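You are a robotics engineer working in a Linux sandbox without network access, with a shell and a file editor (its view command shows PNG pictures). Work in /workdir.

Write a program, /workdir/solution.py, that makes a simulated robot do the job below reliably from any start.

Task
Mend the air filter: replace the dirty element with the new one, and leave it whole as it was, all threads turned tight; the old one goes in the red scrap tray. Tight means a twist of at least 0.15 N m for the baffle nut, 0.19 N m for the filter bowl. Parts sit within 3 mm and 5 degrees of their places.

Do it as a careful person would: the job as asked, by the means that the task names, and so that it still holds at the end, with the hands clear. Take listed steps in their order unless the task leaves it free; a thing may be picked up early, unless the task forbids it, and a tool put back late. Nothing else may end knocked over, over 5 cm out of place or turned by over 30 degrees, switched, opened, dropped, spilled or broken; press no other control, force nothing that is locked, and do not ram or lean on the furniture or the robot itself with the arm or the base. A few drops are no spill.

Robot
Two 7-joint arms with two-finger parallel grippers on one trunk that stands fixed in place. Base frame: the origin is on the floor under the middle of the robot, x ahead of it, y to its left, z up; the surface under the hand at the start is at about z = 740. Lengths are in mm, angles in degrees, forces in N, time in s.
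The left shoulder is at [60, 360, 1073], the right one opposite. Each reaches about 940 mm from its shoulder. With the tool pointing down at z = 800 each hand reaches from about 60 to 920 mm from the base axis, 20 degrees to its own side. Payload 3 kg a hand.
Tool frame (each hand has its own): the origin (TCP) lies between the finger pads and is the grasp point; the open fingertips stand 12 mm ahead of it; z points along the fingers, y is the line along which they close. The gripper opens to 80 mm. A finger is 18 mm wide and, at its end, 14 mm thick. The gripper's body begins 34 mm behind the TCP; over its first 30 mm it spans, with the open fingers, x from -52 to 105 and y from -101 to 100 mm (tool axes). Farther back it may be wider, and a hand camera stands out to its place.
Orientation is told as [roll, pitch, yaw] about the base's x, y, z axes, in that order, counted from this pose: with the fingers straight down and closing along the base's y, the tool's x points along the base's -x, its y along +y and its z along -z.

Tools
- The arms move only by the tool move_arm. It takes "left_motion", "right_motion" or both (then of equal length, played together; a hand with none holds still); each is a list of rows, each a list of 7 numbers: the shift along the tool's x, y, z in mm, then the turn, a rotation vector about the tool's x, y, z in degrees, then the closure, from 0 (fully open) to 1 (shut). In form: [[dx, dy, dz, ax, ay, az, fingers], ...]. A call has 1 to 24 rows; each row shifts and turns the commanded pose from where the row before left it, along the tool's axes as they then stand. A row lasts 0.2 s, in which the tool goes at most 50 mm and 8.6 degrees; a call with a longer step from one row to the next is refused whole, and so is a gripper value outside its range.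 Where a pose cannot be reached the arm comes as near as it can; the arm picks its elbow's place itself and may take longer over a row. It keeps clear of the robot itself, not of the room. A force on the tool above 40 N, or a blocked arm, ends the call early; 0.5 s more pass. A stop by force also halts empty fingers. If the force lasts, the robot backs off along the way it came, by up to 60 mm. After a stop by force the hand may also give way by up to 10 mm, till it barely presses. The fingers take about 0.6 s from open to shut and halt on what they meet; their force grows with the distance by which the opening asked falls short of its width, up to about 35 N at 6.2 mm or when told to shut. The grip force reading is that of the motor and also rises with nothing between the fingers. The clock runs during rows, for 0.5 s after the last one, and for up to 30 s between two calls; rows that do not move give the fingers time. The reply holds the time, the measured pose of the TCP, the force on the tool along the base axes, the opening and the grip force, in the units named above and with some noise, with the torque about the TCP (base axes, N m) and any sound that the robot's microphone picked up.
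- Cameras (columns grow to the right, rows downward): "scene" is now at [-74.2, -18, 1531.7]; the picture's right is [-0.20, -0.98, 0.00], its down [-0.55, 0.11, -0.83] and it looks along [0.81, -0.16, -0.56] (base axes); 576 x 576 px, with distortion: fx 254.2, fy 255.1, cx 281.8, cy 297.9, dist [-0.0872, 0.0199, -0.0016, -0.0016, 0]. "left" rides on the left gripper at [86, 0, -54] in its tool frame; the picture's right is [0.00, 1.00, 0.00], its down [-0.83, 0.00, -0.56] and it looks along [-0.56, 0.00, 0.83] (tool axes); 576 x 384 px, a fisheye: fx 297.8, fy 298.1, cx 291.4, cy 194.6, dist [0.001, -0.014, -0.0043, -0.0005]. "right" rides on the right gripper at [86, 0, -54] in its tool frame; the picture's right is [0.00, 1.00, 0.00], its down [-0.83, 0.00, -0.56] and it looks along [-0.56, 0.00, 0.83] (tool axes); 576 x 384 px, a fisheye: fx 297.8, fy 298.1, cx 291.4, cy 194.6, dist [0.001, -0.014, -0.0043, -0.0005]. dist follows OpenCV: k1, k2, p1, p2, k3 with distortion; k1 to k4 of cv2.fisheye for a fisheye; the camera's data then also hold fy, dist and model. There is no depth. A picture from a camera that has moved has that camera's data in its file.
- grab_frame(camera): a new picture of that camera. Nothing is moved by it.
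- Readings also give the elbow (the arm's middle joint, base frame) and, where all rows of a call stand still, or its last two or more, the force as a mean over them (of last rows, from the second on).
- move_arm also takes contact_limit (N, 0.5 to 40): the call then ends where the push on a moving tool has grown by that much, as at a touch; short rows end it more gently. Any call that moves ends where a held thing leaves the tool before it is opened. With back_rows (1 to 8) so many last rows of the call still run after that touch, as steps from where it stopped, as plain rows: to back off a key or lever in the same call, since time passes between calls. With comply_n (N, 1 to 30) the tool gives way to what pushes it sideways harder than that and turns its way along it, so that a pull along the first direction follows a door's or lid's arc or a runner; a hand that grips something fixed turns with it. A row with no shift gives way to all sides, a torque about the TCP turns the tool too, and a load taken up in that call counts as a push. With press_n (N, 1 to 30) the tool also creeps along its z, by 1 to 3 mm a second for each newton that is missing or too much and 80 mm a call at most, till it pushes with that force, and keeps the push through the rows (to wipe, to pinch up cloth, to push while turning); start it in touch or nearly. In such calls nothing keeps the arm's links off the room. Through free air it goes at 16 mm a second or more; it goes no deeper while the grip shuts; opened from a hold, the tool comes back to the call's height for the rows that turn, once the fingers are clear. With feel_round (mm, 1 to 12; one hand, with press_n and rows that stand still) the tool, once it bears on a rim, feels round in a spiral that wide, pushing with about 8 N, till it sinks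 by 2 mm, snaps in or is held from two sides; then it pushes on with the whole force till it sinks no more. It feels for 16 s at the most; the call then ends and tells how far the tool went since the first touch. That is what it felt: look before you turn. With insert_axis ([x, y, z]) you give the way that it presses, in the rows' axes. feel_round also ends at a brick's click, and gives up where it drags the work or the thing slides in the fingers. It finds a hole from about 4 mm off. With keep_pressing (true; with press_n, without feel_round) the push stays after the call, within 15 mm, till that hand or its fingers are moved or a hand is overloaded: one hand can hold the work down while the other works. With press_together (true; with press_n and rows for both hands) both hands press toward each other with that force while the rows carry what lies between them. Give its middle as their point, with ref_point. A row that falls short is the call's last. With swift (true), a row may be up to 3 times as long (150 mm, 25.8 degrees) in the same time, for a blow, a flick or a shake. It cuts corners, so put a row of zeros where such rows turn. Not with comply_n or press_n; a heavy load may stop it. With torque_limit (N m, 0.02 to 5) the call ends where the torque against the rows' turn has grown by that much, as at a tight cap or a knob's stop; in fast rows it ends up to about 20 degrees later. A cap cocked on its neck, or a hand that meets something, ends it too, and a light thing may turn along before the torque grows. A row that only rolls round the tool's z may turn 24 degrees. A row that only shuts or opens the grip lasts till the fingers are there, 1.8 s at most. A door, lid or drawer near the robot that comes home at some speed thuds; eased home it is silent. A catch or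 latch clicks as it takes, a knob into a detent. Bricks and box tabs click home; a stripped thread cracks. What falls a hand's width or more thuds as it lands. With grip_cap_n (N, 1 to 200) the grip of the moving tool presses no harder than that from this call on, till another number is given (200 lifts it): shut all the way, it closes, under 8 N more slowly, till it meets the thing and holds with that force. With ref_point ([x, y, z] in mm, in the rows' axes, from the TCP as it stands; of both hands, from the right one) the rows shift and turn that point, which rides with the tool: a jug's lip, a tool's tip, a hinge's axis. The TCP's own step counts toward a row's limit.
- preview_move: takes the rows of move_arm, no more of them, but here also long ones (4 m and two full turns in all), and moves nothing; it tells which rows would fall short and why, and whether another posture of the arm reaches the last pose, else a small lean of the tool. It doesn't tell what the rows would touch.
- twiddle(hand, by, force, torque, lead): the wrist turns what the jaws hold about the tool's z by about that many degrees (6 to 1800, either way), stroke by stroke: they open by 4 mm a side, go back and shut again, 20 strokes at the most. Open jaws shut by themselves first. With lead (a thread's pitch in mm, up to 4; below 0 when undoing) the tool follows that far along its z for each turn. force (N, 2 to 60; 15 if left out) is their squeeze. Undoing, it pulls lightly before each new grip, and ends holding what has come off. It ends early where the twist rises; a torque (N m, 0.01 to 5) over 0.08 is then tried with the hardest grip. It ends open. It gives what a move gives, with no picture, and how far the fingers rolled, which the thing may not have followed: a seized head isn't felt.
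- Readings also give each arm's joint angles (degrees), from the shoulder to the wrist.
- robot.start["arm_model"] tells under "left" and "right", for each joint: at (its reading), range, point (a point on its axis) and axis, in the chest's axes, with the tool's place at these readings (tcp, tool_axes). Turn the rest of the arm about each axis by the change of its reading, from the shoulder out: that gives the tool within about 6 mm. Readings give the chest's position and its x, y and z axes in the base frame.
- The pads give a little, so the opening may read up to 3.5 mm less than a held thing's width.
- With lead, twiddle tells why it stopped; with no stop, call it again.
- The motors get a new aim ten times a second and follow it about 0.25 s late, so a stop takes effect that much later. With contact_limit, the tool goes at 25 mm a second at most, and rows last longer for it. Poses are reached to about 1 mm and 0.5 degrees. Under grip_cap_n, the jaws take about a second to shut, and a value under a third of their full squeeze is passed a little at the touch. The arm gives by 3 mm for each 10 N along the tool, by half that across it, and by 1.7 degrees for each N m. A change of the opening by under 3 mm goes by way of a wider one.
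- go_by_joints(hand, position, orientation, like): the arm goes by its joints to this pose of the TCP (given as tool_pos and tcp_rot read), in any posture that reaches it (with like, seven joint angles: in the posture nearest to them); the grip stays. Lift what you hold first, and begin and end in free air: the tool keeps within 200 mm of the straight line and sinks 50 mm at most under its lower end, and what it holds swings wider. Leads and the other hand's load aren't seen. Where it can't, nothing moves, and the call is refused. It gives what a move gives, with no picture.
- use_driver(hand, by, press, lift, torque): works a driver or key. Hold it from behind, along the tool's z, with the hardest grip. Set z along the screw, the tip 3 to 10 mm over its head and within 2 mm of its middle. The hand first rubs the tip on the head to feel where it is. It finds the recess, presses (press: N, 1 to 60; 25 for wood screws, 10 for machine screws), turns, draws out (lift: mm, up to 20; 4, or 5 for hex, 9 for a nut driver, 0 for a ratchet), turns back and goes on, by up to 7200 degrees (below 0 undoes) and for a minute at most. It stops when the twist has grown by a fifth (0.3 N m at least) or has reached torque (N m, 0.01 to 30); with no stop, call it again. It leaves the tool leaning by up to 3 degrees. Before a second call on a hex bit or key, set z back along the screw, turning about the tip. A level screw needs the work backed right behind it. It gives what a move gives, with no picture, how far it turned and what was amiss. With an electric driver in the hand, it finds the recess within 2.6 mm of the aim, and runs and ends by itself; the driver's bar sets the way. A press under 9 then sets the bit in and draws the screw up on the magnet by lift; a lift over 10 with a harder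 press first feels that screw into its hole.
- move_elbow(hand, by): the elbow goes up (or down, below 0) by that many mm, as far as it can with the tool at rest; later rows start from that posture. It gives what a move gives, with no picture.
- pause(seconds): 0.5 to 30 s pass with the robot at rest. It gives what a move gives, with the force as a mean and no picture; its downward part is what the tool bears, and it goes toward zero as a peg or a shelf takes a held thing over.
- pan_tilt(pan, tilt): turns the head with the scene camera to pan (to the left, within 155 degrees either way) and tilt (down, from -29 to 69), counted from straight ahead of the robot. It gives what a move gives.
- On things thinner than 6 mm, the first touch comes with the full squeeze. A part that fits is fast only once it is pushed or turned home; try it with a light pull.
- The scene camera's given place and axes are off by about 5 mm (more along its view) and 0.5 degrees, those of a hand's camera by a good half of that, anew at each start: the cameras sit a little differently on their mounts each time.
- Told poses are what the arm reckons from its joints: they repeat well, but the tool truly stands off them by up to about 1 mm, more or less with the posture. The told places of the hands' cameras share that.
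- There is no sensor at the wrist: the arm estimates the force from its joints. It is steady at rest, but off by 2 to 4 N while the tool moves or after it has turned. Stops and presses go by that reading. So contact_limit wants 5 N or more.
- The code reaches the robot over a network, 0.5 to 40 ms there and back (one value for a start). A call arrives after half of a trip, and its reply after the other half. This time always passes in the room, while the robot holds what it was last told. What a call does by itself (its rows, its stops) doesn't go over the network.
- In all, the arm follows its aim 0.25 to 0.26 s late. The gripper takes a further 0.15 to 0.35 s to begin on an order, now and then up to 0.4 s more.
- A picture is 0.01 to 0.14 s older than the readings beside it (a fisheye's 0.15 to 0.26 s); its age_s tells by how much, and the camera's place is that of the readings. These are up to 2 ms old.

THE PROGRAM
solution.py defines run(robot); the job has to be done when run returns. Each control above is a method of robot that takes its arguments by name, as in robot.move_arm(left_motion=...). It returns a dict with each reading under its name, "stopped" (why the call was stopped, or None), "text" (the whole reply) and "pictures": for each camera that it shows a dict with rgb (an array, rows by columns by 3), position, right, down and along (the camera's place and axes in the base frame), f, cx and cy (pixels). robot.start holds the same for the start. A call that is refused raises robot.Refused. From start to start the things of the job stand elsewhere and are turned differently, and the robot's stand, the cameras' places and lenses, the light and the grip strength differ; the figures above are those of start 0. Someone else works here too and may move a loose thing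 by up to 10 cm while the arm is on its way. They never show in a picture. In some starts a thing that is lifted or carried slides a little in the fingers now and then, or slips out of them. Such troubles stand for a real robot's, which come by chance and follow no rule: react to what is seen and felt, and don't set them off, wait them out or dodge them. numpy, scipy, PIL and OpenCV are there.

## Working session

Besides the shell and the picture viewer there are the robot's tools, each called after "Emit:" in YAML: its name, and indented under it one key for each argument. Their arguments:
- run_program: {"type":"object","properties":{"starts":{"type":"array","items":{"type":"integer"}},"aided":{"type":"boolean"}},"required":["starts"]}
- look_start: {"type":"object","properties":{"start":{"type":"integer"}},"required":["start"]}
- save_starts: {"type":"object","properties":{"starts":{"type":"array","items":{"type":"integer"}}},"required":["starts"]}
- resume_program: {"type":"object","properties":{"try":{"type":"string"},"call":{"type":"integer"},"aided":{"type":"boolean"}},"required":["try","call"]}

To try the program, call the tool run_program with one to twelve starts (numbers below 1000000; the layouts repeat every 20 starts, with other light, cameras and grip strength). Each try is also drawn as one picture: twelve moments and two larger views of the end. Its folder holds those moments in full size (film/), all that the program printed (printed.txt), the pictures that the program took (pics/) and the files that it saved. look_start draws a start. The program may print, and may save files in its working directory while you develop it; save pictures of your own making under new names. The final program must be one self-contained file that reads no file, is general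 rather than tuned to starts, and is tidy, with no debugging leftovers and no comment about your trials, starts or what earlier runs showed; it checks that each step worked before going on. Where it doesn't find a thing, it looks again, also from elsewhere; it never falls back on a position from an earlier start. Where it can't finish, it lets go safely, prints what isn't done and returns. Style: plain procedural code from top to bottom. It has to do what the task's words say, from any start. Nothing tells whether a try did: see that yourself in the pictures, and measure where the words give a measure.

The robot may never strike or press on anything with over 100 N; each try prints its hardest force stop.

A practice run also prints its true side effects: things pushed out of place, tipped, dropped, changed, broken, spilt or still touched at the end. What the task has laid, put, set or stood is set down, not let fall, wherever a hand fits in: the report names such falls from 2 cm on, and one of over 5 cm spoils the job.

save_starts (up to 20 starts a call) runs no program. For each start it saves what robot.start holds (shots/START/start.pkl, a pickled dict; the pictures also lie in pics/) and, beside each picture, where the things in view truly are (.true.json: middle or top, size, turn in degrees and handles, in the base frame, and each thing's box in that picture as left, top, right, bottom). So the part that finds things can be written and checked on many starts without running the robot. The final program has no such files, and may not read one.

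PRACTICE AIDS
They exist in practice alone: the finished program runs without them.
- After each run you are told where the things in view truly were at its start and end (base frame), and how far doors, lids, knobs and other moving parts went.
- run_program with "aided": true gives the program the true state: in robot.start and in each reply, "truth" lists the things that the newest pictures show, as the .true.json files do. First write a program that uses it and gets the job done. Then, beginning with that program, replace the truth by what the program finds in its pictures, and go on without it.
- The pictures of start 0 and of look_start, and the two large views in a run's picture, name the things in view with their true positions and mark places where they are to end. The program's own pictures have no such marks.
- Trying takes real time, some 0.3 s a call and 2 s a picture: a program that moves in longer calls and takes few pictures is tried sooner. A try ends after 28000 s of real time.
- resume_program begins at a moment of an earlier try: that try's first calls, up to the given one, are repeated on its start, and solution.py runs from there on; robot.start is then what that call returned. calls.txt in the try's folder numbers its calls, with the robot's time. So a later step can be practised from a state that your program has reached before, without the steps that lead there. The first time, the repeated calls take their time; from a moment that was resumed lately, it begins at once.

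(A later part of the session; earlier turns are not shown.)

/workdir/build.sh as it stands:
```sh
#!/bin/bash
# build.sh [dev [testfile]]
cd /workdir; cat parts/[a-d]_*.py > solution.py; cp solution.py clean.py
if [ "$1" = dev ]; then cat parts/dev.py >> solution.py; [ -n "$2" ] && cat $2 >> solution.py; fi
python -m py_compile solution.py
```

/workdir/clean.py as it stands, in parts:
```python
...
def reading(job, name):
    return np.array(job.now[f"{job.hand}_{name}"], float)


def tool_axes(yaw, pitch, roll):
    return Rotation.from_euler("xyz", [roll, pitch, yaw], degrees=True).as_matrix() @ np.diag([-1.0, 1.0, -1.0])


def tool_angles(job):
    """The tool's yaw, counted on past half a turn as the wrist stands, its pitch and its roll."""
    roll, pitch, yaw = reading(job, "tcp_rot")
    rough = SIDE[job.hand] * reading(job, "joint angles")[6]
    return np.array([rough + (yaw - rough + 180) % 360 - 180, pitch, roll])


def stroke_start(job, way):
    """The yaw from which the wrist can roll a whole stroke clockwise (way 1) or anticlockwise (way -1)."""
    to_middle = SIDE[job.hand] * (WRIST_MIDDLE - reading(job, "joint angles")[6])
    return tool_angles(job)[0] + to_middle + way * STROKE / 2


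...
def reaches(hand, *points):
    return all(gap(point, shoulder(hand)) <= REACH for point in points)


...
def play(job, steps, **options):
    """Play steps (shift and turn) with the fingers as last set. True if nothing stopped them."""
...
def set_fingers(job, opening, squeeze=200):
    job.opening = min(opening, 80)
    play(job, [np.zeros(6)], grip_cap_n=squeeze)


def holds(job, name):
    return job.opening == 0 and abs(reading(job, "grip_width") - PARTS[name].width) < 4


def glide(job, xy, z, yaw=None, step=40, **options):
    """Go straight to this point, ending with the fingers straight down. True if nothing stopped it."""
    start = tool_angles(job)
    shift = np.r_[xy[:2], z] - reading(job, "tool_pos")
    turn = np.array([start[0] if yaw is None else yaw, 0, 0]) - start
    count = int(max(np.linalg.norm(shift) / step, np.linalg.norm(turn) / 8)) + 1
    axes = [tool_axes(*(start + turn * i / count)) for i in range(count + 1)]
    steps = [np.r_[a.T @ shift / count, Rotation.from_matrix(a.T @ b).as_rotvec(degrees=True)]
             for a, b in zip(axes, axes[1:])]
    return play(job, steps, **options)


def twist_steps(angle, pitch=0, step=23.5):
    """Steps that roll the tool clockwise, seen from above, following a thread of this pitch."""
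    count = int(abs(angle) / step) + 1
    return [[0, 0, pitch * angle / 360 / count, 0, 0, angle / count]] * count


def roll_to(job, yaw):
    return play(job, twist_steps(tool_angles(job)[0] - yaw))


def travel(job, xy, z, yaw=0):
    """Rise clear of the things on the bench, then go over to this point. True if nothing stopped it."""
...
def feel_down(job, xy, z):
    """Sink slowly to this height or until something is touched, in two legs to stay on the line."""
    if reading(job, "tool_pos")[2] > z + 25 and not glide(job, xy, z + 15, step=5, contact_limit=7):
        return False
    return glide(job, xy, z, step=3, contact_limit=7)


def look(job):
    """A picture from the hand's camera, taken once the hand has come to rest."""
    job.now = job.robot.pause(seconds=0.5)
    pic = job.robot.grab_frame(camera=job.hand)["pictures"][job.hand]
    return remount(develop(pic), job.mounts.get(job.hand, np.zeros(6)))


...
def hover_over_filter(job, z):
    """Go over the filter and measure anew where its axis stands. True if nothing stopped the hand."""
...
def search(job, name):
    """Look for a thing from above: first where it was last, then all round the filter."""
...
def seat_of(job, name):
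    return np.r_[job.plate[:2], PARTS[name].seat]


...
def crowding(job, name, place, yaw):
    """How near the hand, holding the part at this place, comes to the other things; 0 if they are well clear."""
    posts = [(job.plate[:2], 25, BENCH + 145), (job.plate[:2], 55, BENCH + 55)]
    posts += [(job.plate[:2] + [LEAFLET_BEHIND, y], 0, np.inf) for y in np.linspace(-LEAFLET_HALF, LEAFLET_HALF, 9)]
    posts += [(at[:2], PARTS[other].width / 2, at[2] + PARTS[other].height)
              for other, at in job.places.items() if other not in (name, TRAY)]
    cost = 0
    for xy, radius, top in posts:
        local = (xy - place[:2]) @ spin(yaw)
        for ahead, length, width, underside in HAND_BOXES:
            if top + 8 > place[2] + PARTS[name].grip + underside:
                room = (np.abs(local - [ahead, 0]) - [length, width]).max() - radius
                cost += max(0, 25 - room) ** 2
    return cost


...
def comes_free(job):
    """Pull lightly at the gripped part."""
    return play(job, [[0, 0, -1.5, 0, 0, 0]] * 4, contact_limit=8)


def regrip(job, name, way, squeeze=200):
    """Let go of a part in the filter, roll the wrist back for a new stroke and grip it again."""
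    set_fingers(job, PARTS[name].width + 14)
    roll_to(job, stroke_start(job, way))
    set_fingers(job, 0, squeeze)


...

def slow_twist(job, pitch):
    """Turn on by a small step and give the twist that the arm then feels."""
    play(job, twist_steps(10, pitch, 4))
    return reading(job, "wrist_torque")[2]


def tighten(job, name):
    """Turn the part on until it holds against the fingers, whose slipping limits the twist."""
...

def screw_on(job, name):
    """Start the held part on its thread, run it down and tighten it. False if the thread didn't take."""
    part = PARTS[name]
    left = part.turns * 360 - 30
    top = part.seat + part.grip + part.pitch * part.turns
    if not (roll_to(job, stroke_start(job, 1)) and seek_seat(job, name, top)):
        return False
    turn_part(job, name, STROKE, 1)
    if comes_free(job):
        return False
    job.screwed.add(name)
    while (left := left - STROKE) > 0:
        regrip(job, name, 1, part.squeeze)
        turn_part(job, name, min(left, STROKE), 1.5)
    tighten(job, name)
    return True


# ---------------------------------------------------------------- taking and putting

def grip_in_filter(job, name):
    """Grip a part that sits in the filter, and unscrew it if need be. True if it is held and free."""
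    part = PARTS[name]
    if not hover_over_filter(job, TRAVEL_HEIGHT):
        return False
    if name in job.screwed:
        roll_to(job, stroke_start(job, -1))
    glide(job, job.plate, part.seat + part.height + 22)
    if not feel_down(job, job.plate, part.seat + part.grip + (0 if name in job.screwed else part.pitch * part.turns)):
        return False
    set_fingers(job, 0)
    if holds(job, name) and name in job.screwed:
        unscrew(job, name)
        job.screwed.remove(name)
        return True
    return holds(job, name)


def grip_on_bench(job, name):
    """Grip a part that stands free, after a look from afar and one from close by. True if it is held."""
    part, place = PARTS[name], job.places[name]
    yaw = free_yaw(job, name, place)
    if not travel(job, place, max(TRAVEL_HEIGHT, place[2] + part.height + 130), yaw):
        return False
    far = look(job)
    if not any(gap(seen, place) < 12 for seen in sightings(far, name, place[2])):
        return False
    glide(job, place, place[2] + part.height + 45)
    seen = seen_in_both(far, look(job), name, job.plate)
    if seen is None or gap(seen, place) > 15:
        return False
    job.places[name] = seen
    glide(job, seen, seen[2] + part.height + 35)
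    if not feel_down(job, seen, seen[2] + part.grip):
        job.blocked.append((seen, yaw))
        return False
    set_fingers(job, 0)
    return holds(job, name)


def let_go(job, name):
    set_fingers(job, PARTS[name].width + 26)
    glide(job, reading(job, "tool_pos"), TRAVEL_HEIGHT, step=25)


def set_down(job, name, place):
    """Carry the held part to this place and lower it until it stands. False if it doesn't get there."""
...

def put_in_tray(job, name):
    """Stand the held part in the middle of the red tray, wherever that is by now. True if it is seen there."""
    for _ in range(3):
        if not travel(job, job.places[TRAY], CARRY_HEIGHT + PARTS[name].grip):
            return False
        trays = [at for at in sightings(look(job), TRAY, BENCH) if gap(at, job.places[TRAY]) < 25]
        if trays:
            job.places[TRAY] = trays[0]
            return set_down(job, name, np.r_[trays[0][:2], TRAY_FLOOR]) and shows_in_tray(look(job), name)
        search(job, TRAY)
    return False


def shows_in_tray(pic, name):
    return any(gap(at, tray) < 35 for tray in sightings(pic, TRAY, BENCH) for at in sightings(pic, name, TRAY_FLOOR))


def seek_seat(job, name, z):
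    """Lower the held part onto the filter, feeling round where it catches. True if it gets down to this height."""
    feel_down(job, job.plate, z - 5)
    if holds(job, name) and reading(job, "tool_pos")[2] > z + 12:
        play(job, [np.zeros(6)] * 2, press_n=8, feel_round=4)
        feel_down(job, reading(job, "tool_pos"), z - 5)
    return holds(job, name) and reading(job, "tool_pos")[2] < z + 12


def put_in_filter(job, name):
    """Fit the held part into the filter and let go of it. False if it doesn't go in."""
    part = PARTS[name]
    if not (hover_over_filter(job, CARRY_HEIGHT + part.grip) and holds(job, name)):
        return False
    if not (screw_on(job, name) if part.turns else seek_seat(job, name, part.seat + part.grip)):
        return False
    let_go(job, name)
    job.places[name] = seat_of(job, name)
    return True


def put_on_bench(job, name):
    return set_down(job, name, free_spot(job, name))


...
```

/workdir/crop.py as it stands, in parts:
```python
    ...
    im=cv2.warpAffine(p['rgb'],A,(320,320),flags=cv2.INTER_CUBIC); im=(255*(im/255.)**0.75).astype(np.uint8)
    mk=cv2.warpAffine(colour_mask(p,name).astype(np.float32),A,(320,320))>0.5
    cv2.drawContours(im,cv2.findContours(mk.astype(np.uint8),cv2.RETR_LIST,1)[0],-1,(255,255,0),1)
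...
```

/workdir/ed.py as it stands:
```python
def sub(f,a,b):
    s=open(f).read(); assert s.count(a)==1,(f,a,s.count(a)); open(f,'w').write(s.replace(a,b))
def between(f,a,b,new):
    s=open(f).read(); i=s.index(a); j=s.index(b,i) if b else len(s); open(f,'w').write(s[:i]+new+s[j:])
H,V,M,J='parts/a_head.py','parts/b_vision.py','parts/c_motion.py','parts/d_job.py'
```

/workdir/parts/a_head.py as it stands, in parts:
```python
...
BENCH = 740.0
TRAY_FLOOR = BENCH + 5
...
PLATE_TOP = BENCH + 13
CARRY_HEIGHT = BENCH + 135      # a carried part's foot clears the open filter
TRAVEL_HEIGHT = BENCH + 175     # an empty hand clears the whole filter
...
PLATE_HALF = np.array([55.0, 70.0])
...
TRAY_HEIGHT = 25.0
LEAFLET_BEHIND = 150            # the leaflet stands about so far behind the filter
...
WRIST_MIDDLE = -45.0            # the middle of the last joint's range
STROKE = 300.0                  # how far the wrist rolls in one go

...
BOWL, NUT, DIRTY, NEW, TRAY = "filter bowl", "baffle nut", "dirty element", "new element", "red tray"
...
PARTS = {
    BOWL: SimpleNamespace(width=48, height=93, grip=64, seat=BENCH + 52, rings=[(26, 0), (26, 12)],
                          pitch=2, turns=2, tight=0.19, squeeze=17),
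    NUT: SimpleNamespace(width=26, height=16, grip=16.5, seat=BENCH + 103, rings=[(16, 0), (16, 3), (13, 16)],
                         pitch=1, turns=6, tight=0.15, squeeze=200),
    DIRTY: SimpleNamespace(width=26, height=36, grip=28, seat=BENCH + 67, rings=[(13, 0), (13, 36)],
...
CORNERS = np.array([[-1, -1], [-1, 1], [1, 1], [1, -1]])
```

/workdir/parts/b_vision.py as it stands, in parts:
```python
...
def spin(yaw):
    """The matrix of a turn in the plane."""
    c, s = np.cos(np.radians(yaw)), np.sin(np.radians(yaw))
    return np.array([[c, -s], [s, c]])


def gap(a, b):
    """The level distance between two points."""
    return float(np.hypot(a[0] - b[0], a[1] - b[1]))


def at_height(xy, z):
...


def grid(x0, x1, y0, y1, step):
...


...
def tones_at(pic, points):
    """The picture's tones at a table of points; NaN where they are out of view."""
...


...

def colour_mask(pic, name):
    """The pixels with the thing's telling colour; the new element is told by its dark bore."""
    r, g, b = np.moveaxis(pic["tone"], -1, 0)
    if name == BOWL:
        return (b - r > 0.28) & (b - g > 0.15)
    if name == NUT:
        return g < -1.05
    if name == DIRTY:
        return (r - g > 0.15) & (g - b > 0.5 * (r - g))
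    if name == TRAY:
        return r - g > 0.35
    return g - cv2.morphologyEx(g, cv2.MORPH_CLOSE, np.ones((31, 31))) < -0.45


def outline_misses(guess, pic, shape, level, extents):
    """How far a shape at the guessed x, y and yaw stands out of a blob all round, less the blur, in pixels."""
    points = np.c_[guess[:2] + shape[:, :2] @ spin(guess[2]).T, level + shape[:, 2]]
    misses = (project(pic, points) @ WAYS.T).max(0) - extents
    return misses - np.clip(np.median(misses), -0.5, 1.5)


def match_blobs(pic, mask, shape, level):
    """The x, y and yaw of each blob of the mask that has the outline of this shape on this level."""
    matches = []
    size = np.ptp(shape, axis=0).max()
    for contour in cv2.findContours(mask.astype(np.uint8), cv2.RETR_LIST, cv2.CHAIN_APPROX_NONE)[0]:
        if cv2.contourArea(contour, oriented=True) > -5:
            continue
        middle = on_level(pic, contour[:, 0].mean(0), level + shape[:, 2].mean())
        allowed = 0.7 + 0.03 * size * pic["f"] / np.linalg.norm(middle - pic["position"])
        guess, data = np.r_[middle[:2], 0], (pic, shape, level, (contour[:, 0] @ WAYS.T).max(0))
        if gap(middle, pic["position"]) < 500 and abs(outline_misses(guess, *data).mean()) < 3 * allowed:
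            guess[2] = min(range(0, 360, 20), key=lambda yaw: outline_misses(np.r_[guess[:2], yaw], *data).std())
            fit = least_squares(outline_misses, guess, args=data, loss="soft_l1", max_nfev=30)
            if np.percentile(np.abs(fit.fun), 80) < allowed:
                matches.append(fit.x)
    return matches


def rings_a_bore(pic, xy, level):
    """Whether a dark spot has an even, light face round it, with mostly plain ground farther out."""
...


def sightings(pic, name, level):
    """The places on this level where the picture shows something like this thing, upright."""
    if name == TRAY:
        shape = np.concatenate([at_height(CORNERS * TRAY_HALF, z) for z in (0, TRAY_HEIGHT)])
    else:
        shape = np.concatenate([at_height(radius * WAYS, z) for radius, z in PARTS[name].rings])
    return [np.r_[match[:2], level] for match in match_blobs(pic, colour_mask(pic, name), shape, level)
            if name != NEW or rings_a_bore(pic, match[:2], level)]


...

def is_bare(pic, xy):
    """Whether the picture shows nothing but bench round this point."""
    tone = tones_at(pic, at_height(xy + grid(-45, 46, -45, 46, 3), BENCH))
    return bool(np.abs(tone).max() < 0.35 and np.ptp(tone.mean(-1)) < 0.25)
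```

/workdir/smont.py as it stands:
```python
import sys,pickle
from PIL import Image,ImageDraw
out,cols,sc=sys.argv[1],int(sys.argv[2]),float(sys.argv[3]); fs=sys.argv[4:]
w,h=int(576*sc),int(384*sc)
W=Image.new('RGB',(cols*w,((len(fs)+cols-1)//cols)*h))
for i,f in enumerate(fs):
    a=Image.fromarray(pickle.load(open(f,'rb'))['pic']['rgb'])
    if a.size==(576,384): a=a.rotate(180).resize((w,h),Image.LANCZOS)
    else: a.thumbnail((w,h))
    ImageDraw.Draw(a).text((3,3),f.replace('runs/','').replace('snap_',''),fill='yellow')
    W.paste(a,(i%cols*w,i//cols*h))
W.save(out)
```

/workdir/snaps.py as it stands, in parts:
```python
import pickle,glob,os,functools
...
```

```bash
cd /workdir && nproc && python - <<'E'
from ed import *
sub(H,"rings=[(26, 0), (26, 12)]","rings=[(26, 0), (26, 16)]")
sub(H,"STROKE = 300.0                  # how far the wrist rolls in one go","STROKE = 280.0                  # how far the wrist rolls in one go, at most")
between(V,"def colour_mask","def outline_misses",'''def likeness(tone, name):
    """Over 1 where a tone has the thing's telling colour; the new element is told by its dark bore."""
    r, g, b = np.moveaxis(tone, -1, 0)
    if name == BOWL:
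        return np.minimum((b - r) / 0.28, (b - g) / 0.15)
    if name == NUT:
        return -g / 0.55
    if name == DIRTY:
        return (r - g) / 0.15 * (g - b > 0.5 * (r - g))
    if name == TRAY:
        return (r - g) / 0.3
    return (cv2.morphologyEx(g, cv2.MORPH_CLOSE, np.ones((31, 31))) - g) / 0.33


''')
sub(V,'''        if cv2.contourArea(contour, oriented=True) > -5:
            continue
''','''        is_cut = np.any((contour == 0) | (contour + 1 == mask.shape[::-1]))
        if is_cut or cv2.contourArea(contour, oriented=True) > -5:
            continue
''')
sub(V,'''    return [np.r_[match[:2], level] for match in match_blobs(pic, colour_mask(pic, name), shape, level)
            if name != NEW or rings_a_bore(pic, match[:2], level)]
''','''    like, places = likeness(pic["tone"], name), []
    for least in (1, 1.4, 1.9):
        for match in match_blobs(pic, like > least, shape, level):
            if all(gap(match, at) > 8 for at in places) and (name != NEW or rings_a_bore(pic, match[:2], level)):
                places.append(np.r_[match[:2], level])
    return places
''')
sub(V,'''def is_bare(pic, xy):''','''def shows_in_tray(pic, name, tray):
    """Whether the picture shows the part in the tray that stands at this place, upright or not."""
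    tone = tones_at(pic, at_height(tray[:2] + grid(-50, 51, -50, 51, 1), TRAY_FLOOR + 13))
    return np.sum(likeness(tone, name) > 1) > 0.5 * PARTS[name].width ** 2


def is_bare(pic, xy):''')
sub('crop.py',"colour_mask(p,name).astype(np.float32)","(likeness(p['tone'],name)>1).astype(np.float32)")

between(M,"def glide","def twist_steps",'''def steps_to(job, xy, z, yaw=None, step=40):
    """Steps that lead straight to this point and end with the fingers straight down."""
    start = tool_angles(job)
    shift = np.r_[xy[:2], z] - reading(job, "tool_pos")
    turn = np.array([start[0] if yaw is None else yaw, 0, 0]) - start
    count = int(max(np.linalg.norm(shift) / step, np.linalg.norm(turn) / 8)) + 1
    axes = [tool_axes(*(start + turn * i / count)) for i in range(count + 1)]
    return [np.r_[a.T @ shift / count, Rotation.from_matrix(a.T @ b).as_rotvec(degrees=True)]
            for a, b in zip(axes, axes[1:])]


def glide(job, xy, z, yaw=None, step=40, **options):
    return play(job, steps_to(job, xy, z, yaw, step), **options)


''')

sub(J,'''    posts += [(job.plate[:2] + [LEAFLET_BEHIND, y]''','''    posts += [(job.plate[:2] + spin(job.plate[2]) @ corner, 35, PLATE_TOP) for corner in CORNERS * (PLATE_HALF - 28)]
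    posts += [(job.places[TRAY][:2], 75, BENCH + TRAY_HEIGHT)]
    posts += [(job.plate[:2] + [LEAFLET_BEHIND, y]''')
between(J,"def regrip","def slow_twist",'''def regrip(job, name, way, turns_out, squeeze=200):
    """Let go of a part that stands so many turns off its seat, roll the wrist back and grip it again."""
    part = PARTS[name]
    set_fingers(job, part.width + 14)
    play(job, steps_to(job, job.plate, part.seat + part.grip + part.pitch * turns_out)
         + twist_steps(tool_angles(job)[0] - stroke_start(job, way)))
    set_fingers(job, 0, squeeze)


def turn_part(job, name, angle):
    """Turn the gripped part along its thread, leaning on it a little, which steadies the loose filter."""
    lean = np.array([0, 0, 1.5, 0, 0, 0])
    play(job, [lean, *twist_steps(angle, PARTS[name].pitch), -lean])


def unscrew(job, name):
    """Undo the gripped part stroke by stroke. At the thread's end a light pull draws it out."""
    part = PARTS[name]
    strokes = int(part.turns * 360 / STROKE) + 1
    angle = (part.turns * 360 + 30) / strokes
    for stroke in range(1, strokes):
        turn_part(job, name, -angle)
        regrip(job, name, -1, stroke * angle / 360)
    for _ in range(strokes):
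        turn_part(job, name, 100 - angle)
        play(job, [[0, 0, -1.5, 0, 0, 0], *twist_steps(-100, part.pitch)])
        if comes_free(job) or not holds(job, name):
            return
        regrip(job, name, -1, part.turns - 1)
    raise RuntimeError(f"the {name} doesn't come off")


''')
between(J,"def screw_on","# ---------------------------------------------------------------- taking",'''def screw_on(job, name):
    """Start the held part on its thread, run it down and tighten it. False if the thread didn't take."""
    part = PARTS[name]
    strokes = int(part.turns * 360 / STROKE) + 1
    angle = (part.turns * 360 - 30) / strokes
    if not (roll_to(job, stroke_start(job, 1)) and seek_seat(job, name)):
        return False
    play(job, twist_steps(angle, part.pitch))
    if comes_free(job):
        return False
    job.screwed.add(name)
    for stroke in range(1, strokes):
        regrip(job, name, 1, part.turns - stroke * angle / 360, part.squeeze)
        turn_part(job, name, angle)
    tighten(job, name)
    return True


''')
between(J,"def put_in_tray","def put_on_bench",'''def put_in_tray(job, name):
    """Stand the held part in the middle of the red tray, wherever that is by now. True if it is seen there."""
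    for _ in range(3):
        tray = job.places[TRAY]
        if not (reaches(job.hand, tray) and travel(job, tray, CARRY_HEIGHT + PARTS[name].grip)):
            return False
        for seen in sightings(look(job), TRAY, BENCH):
            if gap(seen, tray) < 25:
                job.places[TRAY] = seen
                return set_down(job, name, np.r_[seen[:2], TRAY_FLOOR]) and shows_in_tray(look(job), name, seen)
        search(job, TRAY)
    return False


def seek_seat(job, name):
    """Lower the held part onto the filter, feeling round where it catches. True if it bears on its seat or thread."""
    part = PARTS[name]
    z = part.seat + part.grip + part.pitch * part.turns
    touched = not feel_down(job, job.plate, z - 8)
    for _ in range(3):
        if holds(job, name) and reading(job, "tool_pos")[2] > z + 12:
            play(job, [np.zeros(6)] * 2, press_n=8, feel_round=4)
            play(job, [[0, 0, -2, 0, 0, 0]])
            touched = not feel_down(job, reading(job, "tool_pos"), z - 8)
    return touched and holds(job, name) and reading(job, "tool_pos")[2] < z + 12


def put_in_filter(job, name):
    """Fit the held part into the filter and let go of it. False if it doesn't go in."""
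    part = PARTS[name]
    if not (hover_over_filter(job, CARRY_HEIGHT + part.grip) and holds(job, name)):
        return False
    if not (screw_on if part.turns else seek_seat)(job, name):
        return False
    let_go(job, name)
    job.places[name] = seat_of(job, name)
    return True


''')
E
./build.sh dev; time python t7.py 'runs/014*/snap*' 2>&1 | cut -c12-170 | sed 's/FALSE new \[[56][0-9][0-9]\.[0-9 ]* *1[1-5][0-9]\.[0-9 ]*\]/Fp/'
```

```text
2
004_look_from_above_new |  | new [0.  0.2] | FALSE new [ 935.1 -197.2] | FALSE new [801.9  62.5] | FALSE new [ 900.2 -158. ]
007_look_from_above_new |  | new [-0.2 -0.1] | FALSE new [802.   42.6]
011_look_from_above_red |  | red [-1.2  0.3]
014_look_from_above_red |  | Fp | red [-1.  0.]
017_look_from_above_fil |  | new [0.7 0.1] | FALSE new [824.1 113.3] | FALSE new [696.3 349.4] | Fp | FALSE fil [ 774.4 -208.6] | red [-0.
020_calibrate_fil |  | new [0.  0.1] | Fp | FALSE baf [ 987.4 -194.5] | FALSE baf [ 986.7 -221.9] | FALSE baf [ 983.3 -249.9] | red [-0.8 
024_calibrate_fil |  | new [ 0.6 -1.2] | Fp | FALSE baf [ 909.  -174.3]
028_calibrate_fil |  | Fp | red [-0.5 -0.9]
032_hover_over_filter_fil |  | new [0.2 0.6] | Fp | red [-0.8 -0.1]
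059_hover_over_filter_baf |  | new [0.3 0.9] | Fp | red [-0.8 -0.8]
104_hover_over_filter_dir |  | new [0.2 0.8] | Fp | red [-0.7 -0.1]
112_put_in_tray_dir |  | red [-1.1  0.2]
120_put_in_tray_dir |  | dir [-0.2  0. ] | red [-1.1  0.1]
124_look_from_above_new |  | new [0.8 1.8] | FALSE new [825.6 114.5] | Fp | dir [ 0.1 -0.5] | red [-0.2  0.3]
127_calibrate_new |  | new [1.  2.6] | Fp | dir [ 0.  -1.1] | red [-0.6 -0.5]
131_calibrate_new |  | baf [1.2 0.1] | fil [-1.2 -0.2] | dir [ 0.2 -4.3] | red [-0.4 -2.1]
135_calibrate_new |  | Fp | baf [0.6 0.2] | fil [-1.8 -1. ] | dir [ 0.4 -2.7] | red [ 0.1 -2. ]
139_grip_on_bench_new |  | new [-0.   0.4] | FALSE new [604.1 181.2] | baf [1.7 1.4]
142_grip_on_bench_new |  | new [-0.3  0.3] | FALSE new [610.8 189.9]
150_hover_over_filter_new |  | Fp | dir [ 0.3 -1.8] | red -
163_grip_on_bench_new |  | new [-0.3  0.3] | Fp | FALSE new [735.6  60.7] | baf [0.7 0.3] | fil [ 0.6 -0.7] | dir [ 4.6 -3.3]
166_grip_on_bench_new |  | new [-0.5  0.2] | baf - | fil -
174_hover_over_filter_new |  | Fp | dir [ 0.2 -1.3] | red -
182_grip_on_bench_baf |  | Fp | baf [-0.2 -0. ] | fil [-0.8 -0.3] | dir [ 1.3 -2.9] | red [ 0.1 -0.7]
185_grip_on_bench_baf |  | baf - | fil [-0.8 -1.7]
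190_look_from_above_baf |  | Fp | baf [ 0.2 -0.5] | fil [-0.5 -0.1] | dir [ 1.4 -1.7] | red [0.2 0. ]
193_look_from_above_baf |  | Fp | baf [ 0.5 -0.5] | fil [-0.3 -0.5] | dir [ 1.4 -2.1] | red [ 0.4 -0.3]
196_look_from_above_baf |  | FALSE new [850.3  80. ] | FALSE new [576.  160.2] | baf [ 0.4 -0.6] | fil [-0.1 -0.5] | dir [ 1.4 -2.7] | red [ 0.5 -0.4]
199_look_from_above_baf |  | FALSE new [849.4  59.7] | FALSE new [575.7 167.3] | baf [0.3 0. ] | fil [ 0.1 -0.2]
203_look_from_above_baf |  | baf [-0.2 -0.1] | fil [-0.8  1.3] | dir [0.2 0.1] | red [-0.4  0.2]
206_look_from_above_baf |  | Fp | FALSE new [ 630.1 -455.5] | baf [ 0.1 -0.1] | fil [-0.5  0.8] | dir [ 0.4 -0.1] | red [-0.6  0.3]
209_look_from_above_baf |  | Fp | baf [ 0.3 -0. ] | fil [-0.4  0.7] | dir [ 0.9 -0.4] | red [ 0.7 -0.3]
212_look_from_above_baf |  | Fp | FALSE new [728.1  61.1] | baf [0.5 0.1] | fil [-0.4  0.5] | dir [ 1.1 -1.2] | FALSE red [ 598.2 -331.4]
216_look_from_above_baf |  | FALSE new [820.1  51. ] | baf [0.7 0.9]
219_look_from_above_baf |  | FALSE new [819.9  31.6] | baf [0.4 1.6] | fil [4.1 5.5]
223_look_from_above_baf |  | baf [-0.1 -0.9] | dir [-0.5  0.9] | red [-1.   0.9]
226_look_from_above_baf |  | baf [-0.1 -0.5] | dir [-0.1  0.5] | red [-1.4  0. ]
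229_look_from_above_baf |  | FALSE new [824.  124.1] | Fp | baf [-0.3 -0.2] | FALSE fil [ 775.  -199.2] | dir [-0.4 -0.3] | red [-1.   0.5
232_look_from_above_baf |  | FALSE new [824.1 103.6] | Fp | baf [-0.2 -0.4] | dir [-0.4 -1. ] | red [-0.8 -0.3]
real	0m20.868s
user	0m20.954s
sys	0m0.183s
```

```bash
cd /workdir && grep -n -A1 -E "feel_down<(set_down|seek)|seek_seat" runs/014_start9/log.txt | cut -c1-260 | head -50; grep -E "comes_free" -B2 runs/014_start9/log.txt | cut -c1-240
```

```text
44:53 68.3 r glide<feel_down<set_down [463.2, -150.2, 813.1] [0.2, 0.0, -0.6] F [-1.9, 1.3, -2.0] Tz -0.09 w 47.2 j7 38.9 ('fil', 464, -149, 796, -162, 0) (603, -90, -90) 
45:54 70.0 r glide<feel_down<set_down [463.1, -149.1, 803.2] [0.2, 0.0, -0.6] F [0.1, -0.5, 2.0] Tz -0.01 w 47.2 j7 40.1 ('fil', 464, -148, 787, -162, 0) (603, -90, -90) ['stopped in row 6 (right hand): the force on the tool changed by as muc']
46-55 71.2 r set_fingers<let_go<set_down [463.0, -149.1, 803.1] [0.2, 0.0, -0.6] F [0.5, -0.6, 1.5] Tz -0.01 w 74.2 j7 40.1 ('fil', 464, -148, 786, -162, 0) (603, -90, -90) 
--
88:98 152.8 r glide<feel_down<set_down [463.5, 10.2, 765.7] [0.2, -0.1, 0.3] F [-0.1, 2.0, 0.2] Tz 0.05 w 25.2 j7 63.0 ('baf', 464, 11, 754, -117, 1) (603, -90, -90) 
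89:99 154.3 r glide<feel_down<set_down [463.1, 10.2, 759.1] [-0.3, -0.1, 0.2] F [-0.3, -0.8, 0.5] Tz 0.0 w 25.2 j7 63.5 ('baf', 463, 11, 748, -117, 0) (603, -90, -90) ['stopped in row 5 (right hand): the force on the tool changed by as muc']
90-100 155.5 r set_fingers<let_go<set_down [463.1, 10.2, 759.0] [-0.3, -0.1, 0.3] F [0.2, -1.2, -0.3] Tz 0.01 w 52.1 j7 63.5 ('baf', 463, 11, 748, -117, 0) (603, -90, -90) 
--
103:115 175.4 r glide<feel_down<set_down [599.3, -331.0, 781.3] [-0.1, 0.0, 0.0] F [0.7, -1.1, 0.0] Tz -0.02 w 25.5 j7 16.7 ('dir', 600, -330, 771, -89, 0) (603, -90, -90) 
104:116 176.9 r glide<feel_down<set_down [599.7, -331.4, 773.4] [0.2, 0.0, 0.0] F [-0.5, 2.6, -0.8] Tz -0.04 w 25.5 j7 16.7 ('dir', 601, -330, 763, -89, 0) (603, -90, -90) ['stopped in row 5 (right hand): the force on the tool changed by as muc']
105-117 178.0 r set_fingers<let_go<set_down [598.6, -331.3, 773.6] [0.2, 0.0, 0.0] F [-0.2, 2.5, -0.1] Tz -0.01 w 52.5 j7 16.8 ('dir', 600, -330, 763, -89, 0) (603, -90, -90) 
--
131:151 216.7 l glide<feel_down<seek_seat [602.9, -89.4, 878.9] [0.1, -0.1, -0.1] F [-0.1, 0.0, 2.1] Tz 0.09 w 25.5 j7 46.9 ('new', 606, -90, 869, 157, 0) (603, -90, -90) ['stopped in row 7 (left hand): the force on the tool changed by as much']
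132:152 219.8 l seek_seat<put_in_filter [602.2, -89.0, 867.1] [-0.1, 0.1, -0.1] F [-2.1, -0.1, 4.4] Tz 0.14 w 25.5 j7 46.8 ('new', 605, -89, 857, 157, 0) (603, -90, -90) ['the left tool went since the first touch: [-0.5, 0.5, -11.5]', 'stopped in row 2 (left h
133:153 220.8 l glide<feel_down<seek_seat [602.2, -89.1, 867.1] [-0.1, 0.1, -0.1] F [-0.9, 0.0, -0.5] Tz -0.02 w 25.5 j7 46.8 ('new', 605, -89, 857, 157, 0) (603, -90, -90) ['stopped in row 2 (left hand): the force on the tool changed by as much']
134-154 222.7 l glide<lift [602.3, -90.0, 902.9] [-0.1, 0.1, -0.1] F [0.4, -1.6, -1.1] Tz -0.16 w 25.5 j7 46.4 ('new', 605, -90, 893, 157, 0) (603, -90, -90) 
--
137:157 227.8 l glide<feel_down<set_down [344.5, -69.5, 776.9] [-0.1, 0.0, 0.0] F [-1.4, 1.1, 2.1] Tz 0.12 w 25.5 j7 70.5 ('new', 347, -70, 767, 157, 0) (603, -90, -90) 
138:158 229.3 l glide<feel_down<set_down [343.5, -70.5, 768.2] [-0.1, 0.0, 0.0] F [1.9, -0.3, -1.4] Tz 0.01 w 25.5 j7 71.1 ('new', 346, -71, 758, 157, 0) (603, -90, -90) ['stopped in row 5 (left hand): the force on the tool changed by as much']
139-159 230.4 l set_fingers<let_go<set_down [343.5, -70.5, 768.2] [-0.1, 0.0, 0.0] F [1.9, 0.1, -1.1] Tz 0.01 w 52.5 j7 71.1 ('new', 346, -71, 758, 157, 0) (603, -90, -90) 
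--
152:175 249.7 l glide<feel_down<seek_seat [603.6, -90.1, 878.9] [0.0, -0.1, -0.2] F [1.7, -1.4, 1.2] Tz 0.19 w 25.5 j7 46.7 ('new', 607, -90, 869, 156, 0) (603, -90, -90) ['stopped in row 7 (left hand): the force on the tool changed by as much']
153:176 256.4 l seek_seat<put_in_filter [600.7, -90.1, 834.8] [0.2, -0.6, 0.2] F [1.9, 0.3, 2.0] Tz 0.12 w 25.5 j7 48.1 ('new', 603, -90, 825, 156, 0) (603, -90, -90) ['the left tool went since the first touch: [-3.2, 0.0, -44.0]', 'stopped in row 2 (left hand
154:177 257.5 l glide<feel_down<seek_seat [600.8, -90.2, 834.9] [0.2, -0.5, 0.2] F [-0.7, 0.2, 0.9] Tz -0.01 w 25.5 j7 48.0 ('new', 604, -91, 825, 157, 0) (603, -90, -90) ['stopped in row 2 (left hand): the force on the tool changed by as much']
155-178 258.6 l set_fingers<let_go<put_in_filter [600.8, -90.2, 834.8] [0.2, -0.5, 0.2] F [-0.9, -0.4, 0.5] Tz -0.02 w 52.5 j7 48.0 ('new', 603, -91, 825, 156, 0) (603, -90, -90) 
46 57.7 r turn_part<unscrew<grip_in_filter [602.3, -90.8, 858.8] [0.0, -0.1, 1.7] F [-2.0, -1.8, 3.9] Tz -0.1 w 47.2 j7 31.8 ('fil', 603, -90, 842, -160, 0) (603, -90, -90) 
47 59.4 r unscrew<grip_in_filter [603.5, -91.0, 860.7] [0.0, 0.6, 101.8] F [0.5, 2.7, 6.3] Tz -0.2 w 47.2 j7 -59.2 ('fil', 603, -89, 844, -60, 1) (603, -90, -90) 
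48 60.7 r comes_free<unscrew<grip_in_filter [603.2, -89.6, 866.7] [0.0, 0.3, 101.6] F [-0.3, 0.2, -1.3] Tz 0.13 w 47.2 j7 -59.4 ('fil', 603, -88, 850, -60, 0) (603, -90, -90) 
--
92 143.3 r turn_part<unscrew<grip_in_filter [602.9, -90.1, 867.9] [-0.5, -0.2, -45.0] F [-3.4, -2.5, 3.2] Tz 0.08 w 25.2 j7 79.0 ('baf', 603, -90, 857, -162, 0) (603, -90, -90) 
93 145.1 r unscrew<grip_in_filter [603.5, -89.8, 870.4] [-0.4, 0.1, 54.8] F [1.5, 4.0, 5.9] Tz -0.08 w 25.2 j7 -11.1 ('baf', 604, -88, 859, -63, 0) (603, -90, -90) 
94 146.4 r comes_free<unscrew<grip_in_filter [603.2, -89.6, 875.7] [-0.4, 0.1, 54.7] F [-0.3, 2.4, 0.4] Tz -0.08 w 25.2 j7 -11.3 ('baf', 603, -88, 865, -63, 0) (603, -90, -90) 
```

```bash
cd /workdir && python - <<'E'
from ed import *
sub(J,'''    play(job, twist_steps(angle, part.pitch))
    if comes_free''','''    turn_part(job, name, angle)
    if comes_free''')
sub(J,'''            play(job, [[0, 0, -2, 0, 0, 0]])
''','')
between(J,"def grip_in_filter","def grip_on_bench",'''def grip_in_filter(job, name):
    """Grip a part that sits in the filter, and unscrew it if need be. False if it isn't there."""
    part, screwed = PARTS[name], name in job.screwed
    for _ in range(2):
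        if hover_over_filter(job, TRAVEL_HEIGHT):
            if screwed:
                roll_to(job, stroke_start(job, -1))
            glide(job, job.plate, part.seat + part.height + 22)
            if feel_down(job, job.plate, part.seat + part.grip + (0 if screwed else part.pitch * part.turns)):
                set_fingers(job, 0)
        if holds(job, name):
            if screwed:
                unscrew(job, name)
                job.screwed.remove(name)
            return True
        let_go(job, name)
    return False


''')
E
./build.sh dev
```

```text
(no output)
```

Emit:
run_program:
  starts: [0]
  aided: true

```text
start 0: the program ran to its end; ended at 435 s after 365 calls; force stops 0; side effects: none; picture: runs/015_start0/film.png
truly, at the start (base frame, mm): new element middle [623.0, 138.0, 758.0], turned -90.0 degrees; baffle nut middle [653.0, -40.0, 851.0], turned -90.0 degrees; filter bowl middle [653.0, -40.0, 839.0], turned -90.0 degrees; dirty element middle [653.0, -40.0, 825.0], turned -90.0 degrees; red scrap tray top [626.0, -281.0, 745.0], turned -70.0 degrees; red scrap tray middle [626.0, -281.0, 752.0], turned -70.0 degrees; white spares tray middle [632.0, 248.0, 747.0], turned -87.0 degrees; filter head middle [653.0, -40.0, 795.0], turned -90.0 degrees; blue t-shirt middle [652.0, -569.0, 780.0], its own corners (two of the hem, then the upper outer ends) [[696.0, -628.0, 745.0], [648.0, -592.0, 745.0], [659.0, -470.0, 745.0], [735.0, -608.0, 745.0]], the middle of its top edge [645.0, -544.0, 801.0], 17% lying open; leaflet middle [888.0, 11.0, 873.0], turned -89.0 degrees; shirt basket middle [650.0, -565.0, 765.0], turned -90.0 degrees
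truly, at the end (base frame, mm): new element middle [623.0, 138.0, 758.0], turned -90.0 degrees; baffle nut middle [491.0, 47.0, 748.0], turned 67.0 degrees; filter bowl middle [512.0, -101.0, 786.0], turned 94.0 degrees; dirty element middle [425.0, -138.0, 758.0], turned 168.0 degrees; red scrap tray top [626.0, -281.0, 745.0], turned -70.0 degrees; orange t-shirt middle [652.0, 491.0, 780.0], its own corners (two of the hem, then the upper outer ends) [[696.0, 432.0, 745.0], [648.0, 468.0, 745.0], [659.0, 590.0, 745.0], [735.0, 452.0, 745.0]], the middle of its top edge [645.0, 516.0, 801.0], 17% lying open; blue t-shirt middle [652.0, -569.0, 780.0], its own corners (two of the hem, then the upper outer ends) [[696.0, -628.0, 745.0], [648.0, -592.0, 745.0], [659.0, -470.0, 745.0], [735.0, -608.0, 745.0]], the middle of its top edge [645.0, -544.0, 801.0], 17% lying open; shirt basket middle [650.0, 495.0, 765.0], turned -90.0 degrees; shirt basket middle [650.0, -565.0, 765.0], turned -90.0 degrees; red scrap tray middle [626.0, -281.0, 752.0], turned -70.0 degrees; white spares tray middle [632.0, 248.0, 747.0], turned -87.0 degrees
The dirty element isn't where it should be; looking for it.
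The dirty element isn't where it should be; looking for it.
The dirty element isn't where it should be; looking for it.
Stopped: the dirty element keeps getting away. Not done: put the dirty element in the red tray; fit the new element; screw the baffle nut tight; screw the filter bowl tight.
```

```bash
cd /workdir; cat > lg.sh <<'E'
#!/bin/bash
# lg.sh RUN FROM TO [width]
awk -v a=$2 -v b=$3 '{ if ($1+0>0) n=$1; if (n>=a && n<=b) print }' runs/$1*/log.txt | sed -e 's/, /,/g; s/stopped in row/STOP/; s/ (\(left\|right\) hand)//; s/the force on the tool changed by as muc[h]*/touch/; s/glide<//; s/grip_in_filter/gif/; s/put_in_filter/pif/; s/grip_on_bench/gob/; s/hover_over_filter/hover/; s/look_from_above/lfa/; s/set_fingers/fing/' | cut -c1-${4:-190}
E
chmod +x lg.sh; ./lg.sh 015 100 175 | grep -v "travel<lfa"
```

```text
100 158.8 r feel_down<set_down [493.1,60.2,756.8] [0.0,0.0,-0.6] F [-0.5,0.9,1.3] Tz 0.0 w 25.3 j7 59.8 ('baf',492,59,748,67,0) (652,-40,-90) ['STOP 6: touch']
101 159.9 r fing<let_go<set_down [492.2,60.6,756.6] [0.0,0.0,-0.6] F [0.3,0.2,1.1] Tz -0.09 w 52.2 j7 59.9 ('baf',491,47,748,67,0) (652,-40,-90) 
102 161.8 r let_go<set_down [492.2,59.5,914.7] [0.0,-0.1,-0.6] F [1.3,-0.6,1.1] Tz 0.01 w 52.2 j7 53.3 ('baf',491,47,748,67,0) (652,-40,-90) 
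103 163.4 r travel<hover [652.7,-40.3,915.0] [0.0,0.2,-0.4] F [-0.5,0.7,1.7] Tz -0.13 w 56.2 j7 36.2 ('dir',652,-40,825,-90,0) (652,-40,-90) 
105 pic look<hover<gif [ 6.525e+02 -3.960e+01  3.000e-01] [652. -42. 807.]
106 165.6 r gif [652.4,-39.4,865.1] [-0.1,0.1,-0.5] F [-0.4,-0.4,3.0] Tz 0.01 w 56.2 j7 38.2 ('dir',652,-40,825,-90,0) (652,-40,-90) 
107 166.9 r feel_down<gif [652.2,-40.3,849.4] [-0.1,0.1,-0.4] F [0.5,-0.1,-1.3] Tz -0.16 w 56.2 j7 38.4 ('dir',652,-40,825,-90,0) (652,-40,-90) 
108 168.4 r feel_down<gif [651.5,-39.0,835.3] [0.5,0.0,-0.4] F [0.5,-1.4,0.2] Tz 0.26 w 56.2 j7 38.5 ('dir',652,-40,825,-90,0) (652,-40,-90) 
109 170.1 r fing<gif [651.5,-39.1,835.3] [0.5,0.0,-0.4] F [0.8,-1.5,-0.3] Tz 0.32 w 25.5 j7 38.5 ('dir',652,-40,825,-90,0) (652,-40,-90) 
110 171.6 r lift [652.1,-38.5,902.6] [-0.4,0.0,-0.4] F [0.1,2.2,-2.0] Tz 0.16 w 25.5 j7 37.5 ('dir',652,-40,892,-90,1) (652,-40,-90) 
111 173.5 r travel<put_in_tray [627.5,-280.9,901.9] [0.1,-0.2,-0.1] F [0.4,1.6,-0.2] Tz 0.01 w 25.5 j7 13.2 ('dir',627,-282,892,-89,0) (652,-40,-90) 
113 pic look<put_in_tray [ 6.52e+02 -3.96e+01  5.00e-01] [652. -42. 807.]
117 pic look<lfa<search<put_in_tray [ 6.52e+02 -3.96e+01  5.00e-01] [652. -42. 807.]
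120 pic look<lfa<search<put_in_tray [ 6.52e+02 -3.96e+01  5.00e-01] [652. -42. 807.]
121 181.4 r travel<put_in_tray [624.8,-280.5,903.2] [0.1,0.1,0.0] F [-0.7,0.3,-0.2] Tz 0.08 w 25.5 j7 13.8 ('dir',624,-281,893,-89,0) (652,-40,-90) 
123 pic look<put_in_tray [ 6.52e+02 -3.96e+01  5.00e-01] [652. -42. 807.]
127 pic look<lfa<search<put_in_tray [ 6.52e+02 -3.96e+01  5.00e-01] [652. -42. 807.]
130 pic look<lfa<search<put_in_tray [ 6.52e+02 -3.96e+01  5.00e-01] [652. -42. 807.]
131 189.3 r travel<put_in_tray [625.3,-281.7,903.5] [0.1,0.0,0.0] F [1.3,-1.3,1.3] Tz 0.04 w 25.5 j7 13.4 ('dir',625,-283,893,-89,0) (652,-40,-90) 
133 pic look<put_in_tray [ 6.52e+02 -3.96e+01  5.00e-01] [652. -42. 807.]
137 pic look<lfa<search<put_in_tray [ 6.52e+02 -3.96e+01  5.00e-01] [652. -42. 807.]
140 pic look<lfa<search<put_in_tray [ 6.52e+02 -3.96e+01  5.00e-01] [652. -42. 807.]
141 197.1 r fing<let_go [605.0,-236.0,1029.7] [0.0,0.0,0.0] F [-0.6,0.0,-0.5] Tz 0.05 w 52.1 j7 14.2 ('dir',603,-257,763,-81,0) (652,-40,-90) 
142 198.6 r let_go [604.8,-236.0,916.3] [0.0,0.0,0.1] F [0.2,0.2,-1.6] Tz -0.03 w 52.1 j7 18.7 ('dir',603,-257,763,-81,0) (652,-40,-90) 
145 pic look<lfa<search [ 6.52e+02 -3.96e+01  5.00e-01] [ 604.9 -236.  1029.7]
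148 pic look<lfa<search [ 6.52e+02 -3.96e+01  5.00e-01] [ 604.9 -236.  1029.7]
149 205.3 r travel<gob [603.9,-257.6,915.3] [-0.3,0.1,-50.2] F [2.3,-0.4,-0.9] Tz 0.02 w 56.0 j7 65.3 ('dir',603,-257,763,-81,0) (652,-40,-90) 
151 pic look<gob [ 6.52e+02 -3.96e+01  5.00e-01] [ 604.1 -257.6  745. ]
152 207.6 r gob [604.7,-257.0,825.8] [0.2,0.0,-50.0] F [1.9,-1.3,-0.4] Tz -0.09 w 56.0 j7 69.6 ('dir',603,-257,763,-81,0) (652,-40,-90) 
154 pic look<gob [ 6.52e+02 -3.96e+01  5.00e-01] [ 604.1 -257.6  745. ]
155 209.6 r gob [603.4,-257.0,816.8] [0.2,0.0,-50.0] F [1.7,-0.5,-1.2] Tz -0.26 w 56.0 j7 70.0 ('dir',603,-257,763,-81,0) (652,-40,-90) 
156 211.3 r feel_down<gob [602.0,-258.2,787.5] [0.2,0.0,-50.0] F [-1.0,0.9,0.3] Tz 0.14 w 56.0 j7 71.0 ('dir',603,-257,763,-81,0) (652,-40,-90) 
157 212.8 r feel_down<gob [602.7,-257.3,772.8] [-0.2,-0.3,-50.0] F [0.3,-1.0,0.2] Tz 0.02 w 56.0 j7 72.1 ('dir',603,-257,763,-81,0) (652,-40,-90) 
158 214.5 r fing<gob [602.7,-257.0,772.9] [-0.4,0.0,-50.0] F [0.7,-0.4,-0.9] Tz 0.04 w 25.3 j7 71.9 ('dir',602,-258,763,-80,0) (652,-40,-90) 
159 216.4 r lift [602.4,-257.4,854.5] [-0.3,-0.1,-50.0] F [0.0,-0.5,0.4] Tz 0.18 w 0.0 j7 68.0 ('dir',601,-260,763,-77,0) (652,-40,-90) ['STOP 7: the held thing left the tool; the comma']
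160 217.7 r fing<let_go [602.6,-257.6,853.9] [-0.4,0.0,-50.0] F [0.4,0.4,0.2] Tz 0.08 w 52.2 j7 68.0 ('dir',601,-260,763,-77,0) (652,-40,-90) 
161 218.9 r let_go [602.5,-257.7,914.7] [0.1,0.1,-50.1] F [1.4,0.0,-1.0] Tz 0.06 w 52.2 j7 65.0 ('dir',601,-260,763,-77,0) (652,-40,-90) 
164 pic look<lfa<search [ 6.52e+02 -3.96e+01  5.00e-01] [ 602.4 -257.4  854.5]
167 pic look<lfa<search [ 6.52e+02 -3.96e+01  5.00e-01] [ 602.4 -257.4  854.5]
168 226.8 r travel<gob [600.3,-259.4,916.0] [0.3,-0.1,-40.4] F [-0.3,-1.8,-0.4] Tz 0.14 w 56.2 j7 54.8 ('dir',601,-260,763,-77,0) (652,-40,-90) 
170 pic look<gob [ 6.52e+02 -3.96e+01  5.00e-01] [ 600.6 -259.5  745. ]
171 229.2 r gob [600.1,-259.0,825.0] [-0.3,0.1,-40.4] F [1.5,-1.7,-1.5] Tz 0.07 w 56.2 j7 60.0 ('dir',601,-260,763,-77,0) (652,-40,-90) 
173 pic look<gob [ 6.52e+02 -3.96e+01  5.00e-01] [ 600.6 -259.5  745. ]
174 231.2 r gob [600.4,-259.9,816.5] [0.1,0.3,-40.4] F [0.1,-0.2,-0.9] Tz -0.06 w 56.2 j7 59.7 ('dir',601,-260,763,-77,0) (652,-40,-90) 
175 233.0 r feel_down<gob [600.5,-260.4,788.9] [0.3,-0.1,-40.4] F [-0.6,0.0,1.1] Tz 0.07 w 56.2 j7 61.1 ('dir',601,-260,763,-77,0) (652,-40,-90) 
```

```bash
cd /workdir && ./lg.sh 015 134 140; ./lg.sh 015 176 400 170| grep -E "STOP|MOVED|fing<let_go"; python smont.py pics/m.png 3 0.9 runs/015*/snap_{113,117,120}*
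```

```text
134 191.2 r travel<lfa [625.3,-281.7,914.3] [0.0,0.1,0.0] F [0.0,1.1,-2.2] Tz 0.03 w 25.5 j7 13.0 ('dir',625,-283,904,-89,0) (652,-40,-90) 
135 192.6 r travel<lfa [604.9,-325.7,1030.3] [0.0,0.0,-0.1] F [0.3,1.5,-0.8] Tz 0.15 w 25.5 j7 4.2 ('dir',604,-326,1020,-89,0) (652,-40,-90) 
137 pic look<lfa<search<put_in_tray [ 6.52e+02 -3.96e+01  5.00e-01] [652. -42. 807.]
138 194.8 r travel<lfa [604.6,-236.2,1030.5] [-0.1,0.0,0.0] F [-0.6,0.3,-0.6] Tz 0.05 w 0.0 j7 14.4 ('dir',603,-257,767,-81,0) (652,-40,-90) ['heard: thud']
140 pic look<lfa<search<put_in_tray [ 6.52e+02 -3.96e+01  5.00e-01] [652. -42. 807.]
176 234.9 r feel_down<gob [600.5,-260.0,777.7] [-0.1,-0.3,-40.3] F [0.4,-0.6,2.3] Tz 0.02 w 56.2 j7 61.8 ('dir',601,-260,763,-77,0) (652,-40,-90) ['STOP 6: touch']
177 236.6 r fing<let_go [600.6,-259.8,777.6] [-0.1,0.0,-40.3] F [0.4,-0.6,2.9] Tz 0.05 w 52.2 j7 61.4 ('dir',600,-260,763,-77,0) (652,-40,-90) 
233 295.6 r fing<let_go<set_down [412.0,-219.7,763.2] [-0.2,0.2,0.1] F [-1.3,-0.6,-0.1] Tz 0.16 w 51.5 j7 32.2 ('dir',408,-220,758,163,0) (652,-40,-90) 
245 309.9 r lift [407.8,-220.3,858.9] [-0.1,-0.1,0.0] F [0.6,0.2,0.5] Tz -0.06 w 0.0 j7 20.8 ('dir',410,-214,758,167,0) (652,-40,-90) ['STOP 8: the held thing left the to
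246 311.2 r fing<let_go [407.5,-220.7,858.7] [-0.2,-0.1,0.1] F [0.5,-0.4,1.3] Tz -0.03 w 52.2 j7 20.7 ('dir',410,-214,758,167,0) (652,-40,-90) 
299 364.5 r feel_down<set_down [412.1,-220.2,767.7] [0.0,-0.1,0.2] F [1.1,0.9,1.1] Tz 0.14 w 25.5 j7 40.4 ('dir',412,-221,758,168,0) (652,-40,-90) ['STOP 6: touch']
300 365.9 r fing<let_go<set_down [412.0,-220.2,767.6] [0.0,-0.1,0.2] F [1.6,0.3,0.5] Tz 0.15 w 52.4 j7 40.4 ('dir',412,-221,758,168,0) (652,-40,-90) 
347 416.6 r feel_down<set_down [412.5,-220.3,768.0] [0.1,0.4,0.1] F [-2.8,0.1,-1.0] Tz 0.22 w 25.5 j7 46.4 ('dir',414,-221,758,169,1) (652,-40,-90) ['STOP 5: touch']
348 417.7 r fing<let_go<set_down [411.6,-219.9,767.9] [0.1,0.4,0.1] F [-1.4,1.7,-3.5] Tz 0.14 w 52.4 j7 46.5 ('dir',414,-221,758,169,0) (652,-40,-90) 
   MOVED dirty element [414.0,-221.0,758.0] [418.0,-187.0,758.0]
   MOVED dirty element [418.0,-187.0,758.0] [425.0,-138.0,758.0]
356 425.4 r fing<let_go [412.0,-219.8,820.6] [-0.1,0.0,-0.1] F [-1.5,-0.3,-0.8] Tz 0.22 w 52.4 j7 33.8 ('dir',425,-138,758,168,0) (652,-40,-90) 
```

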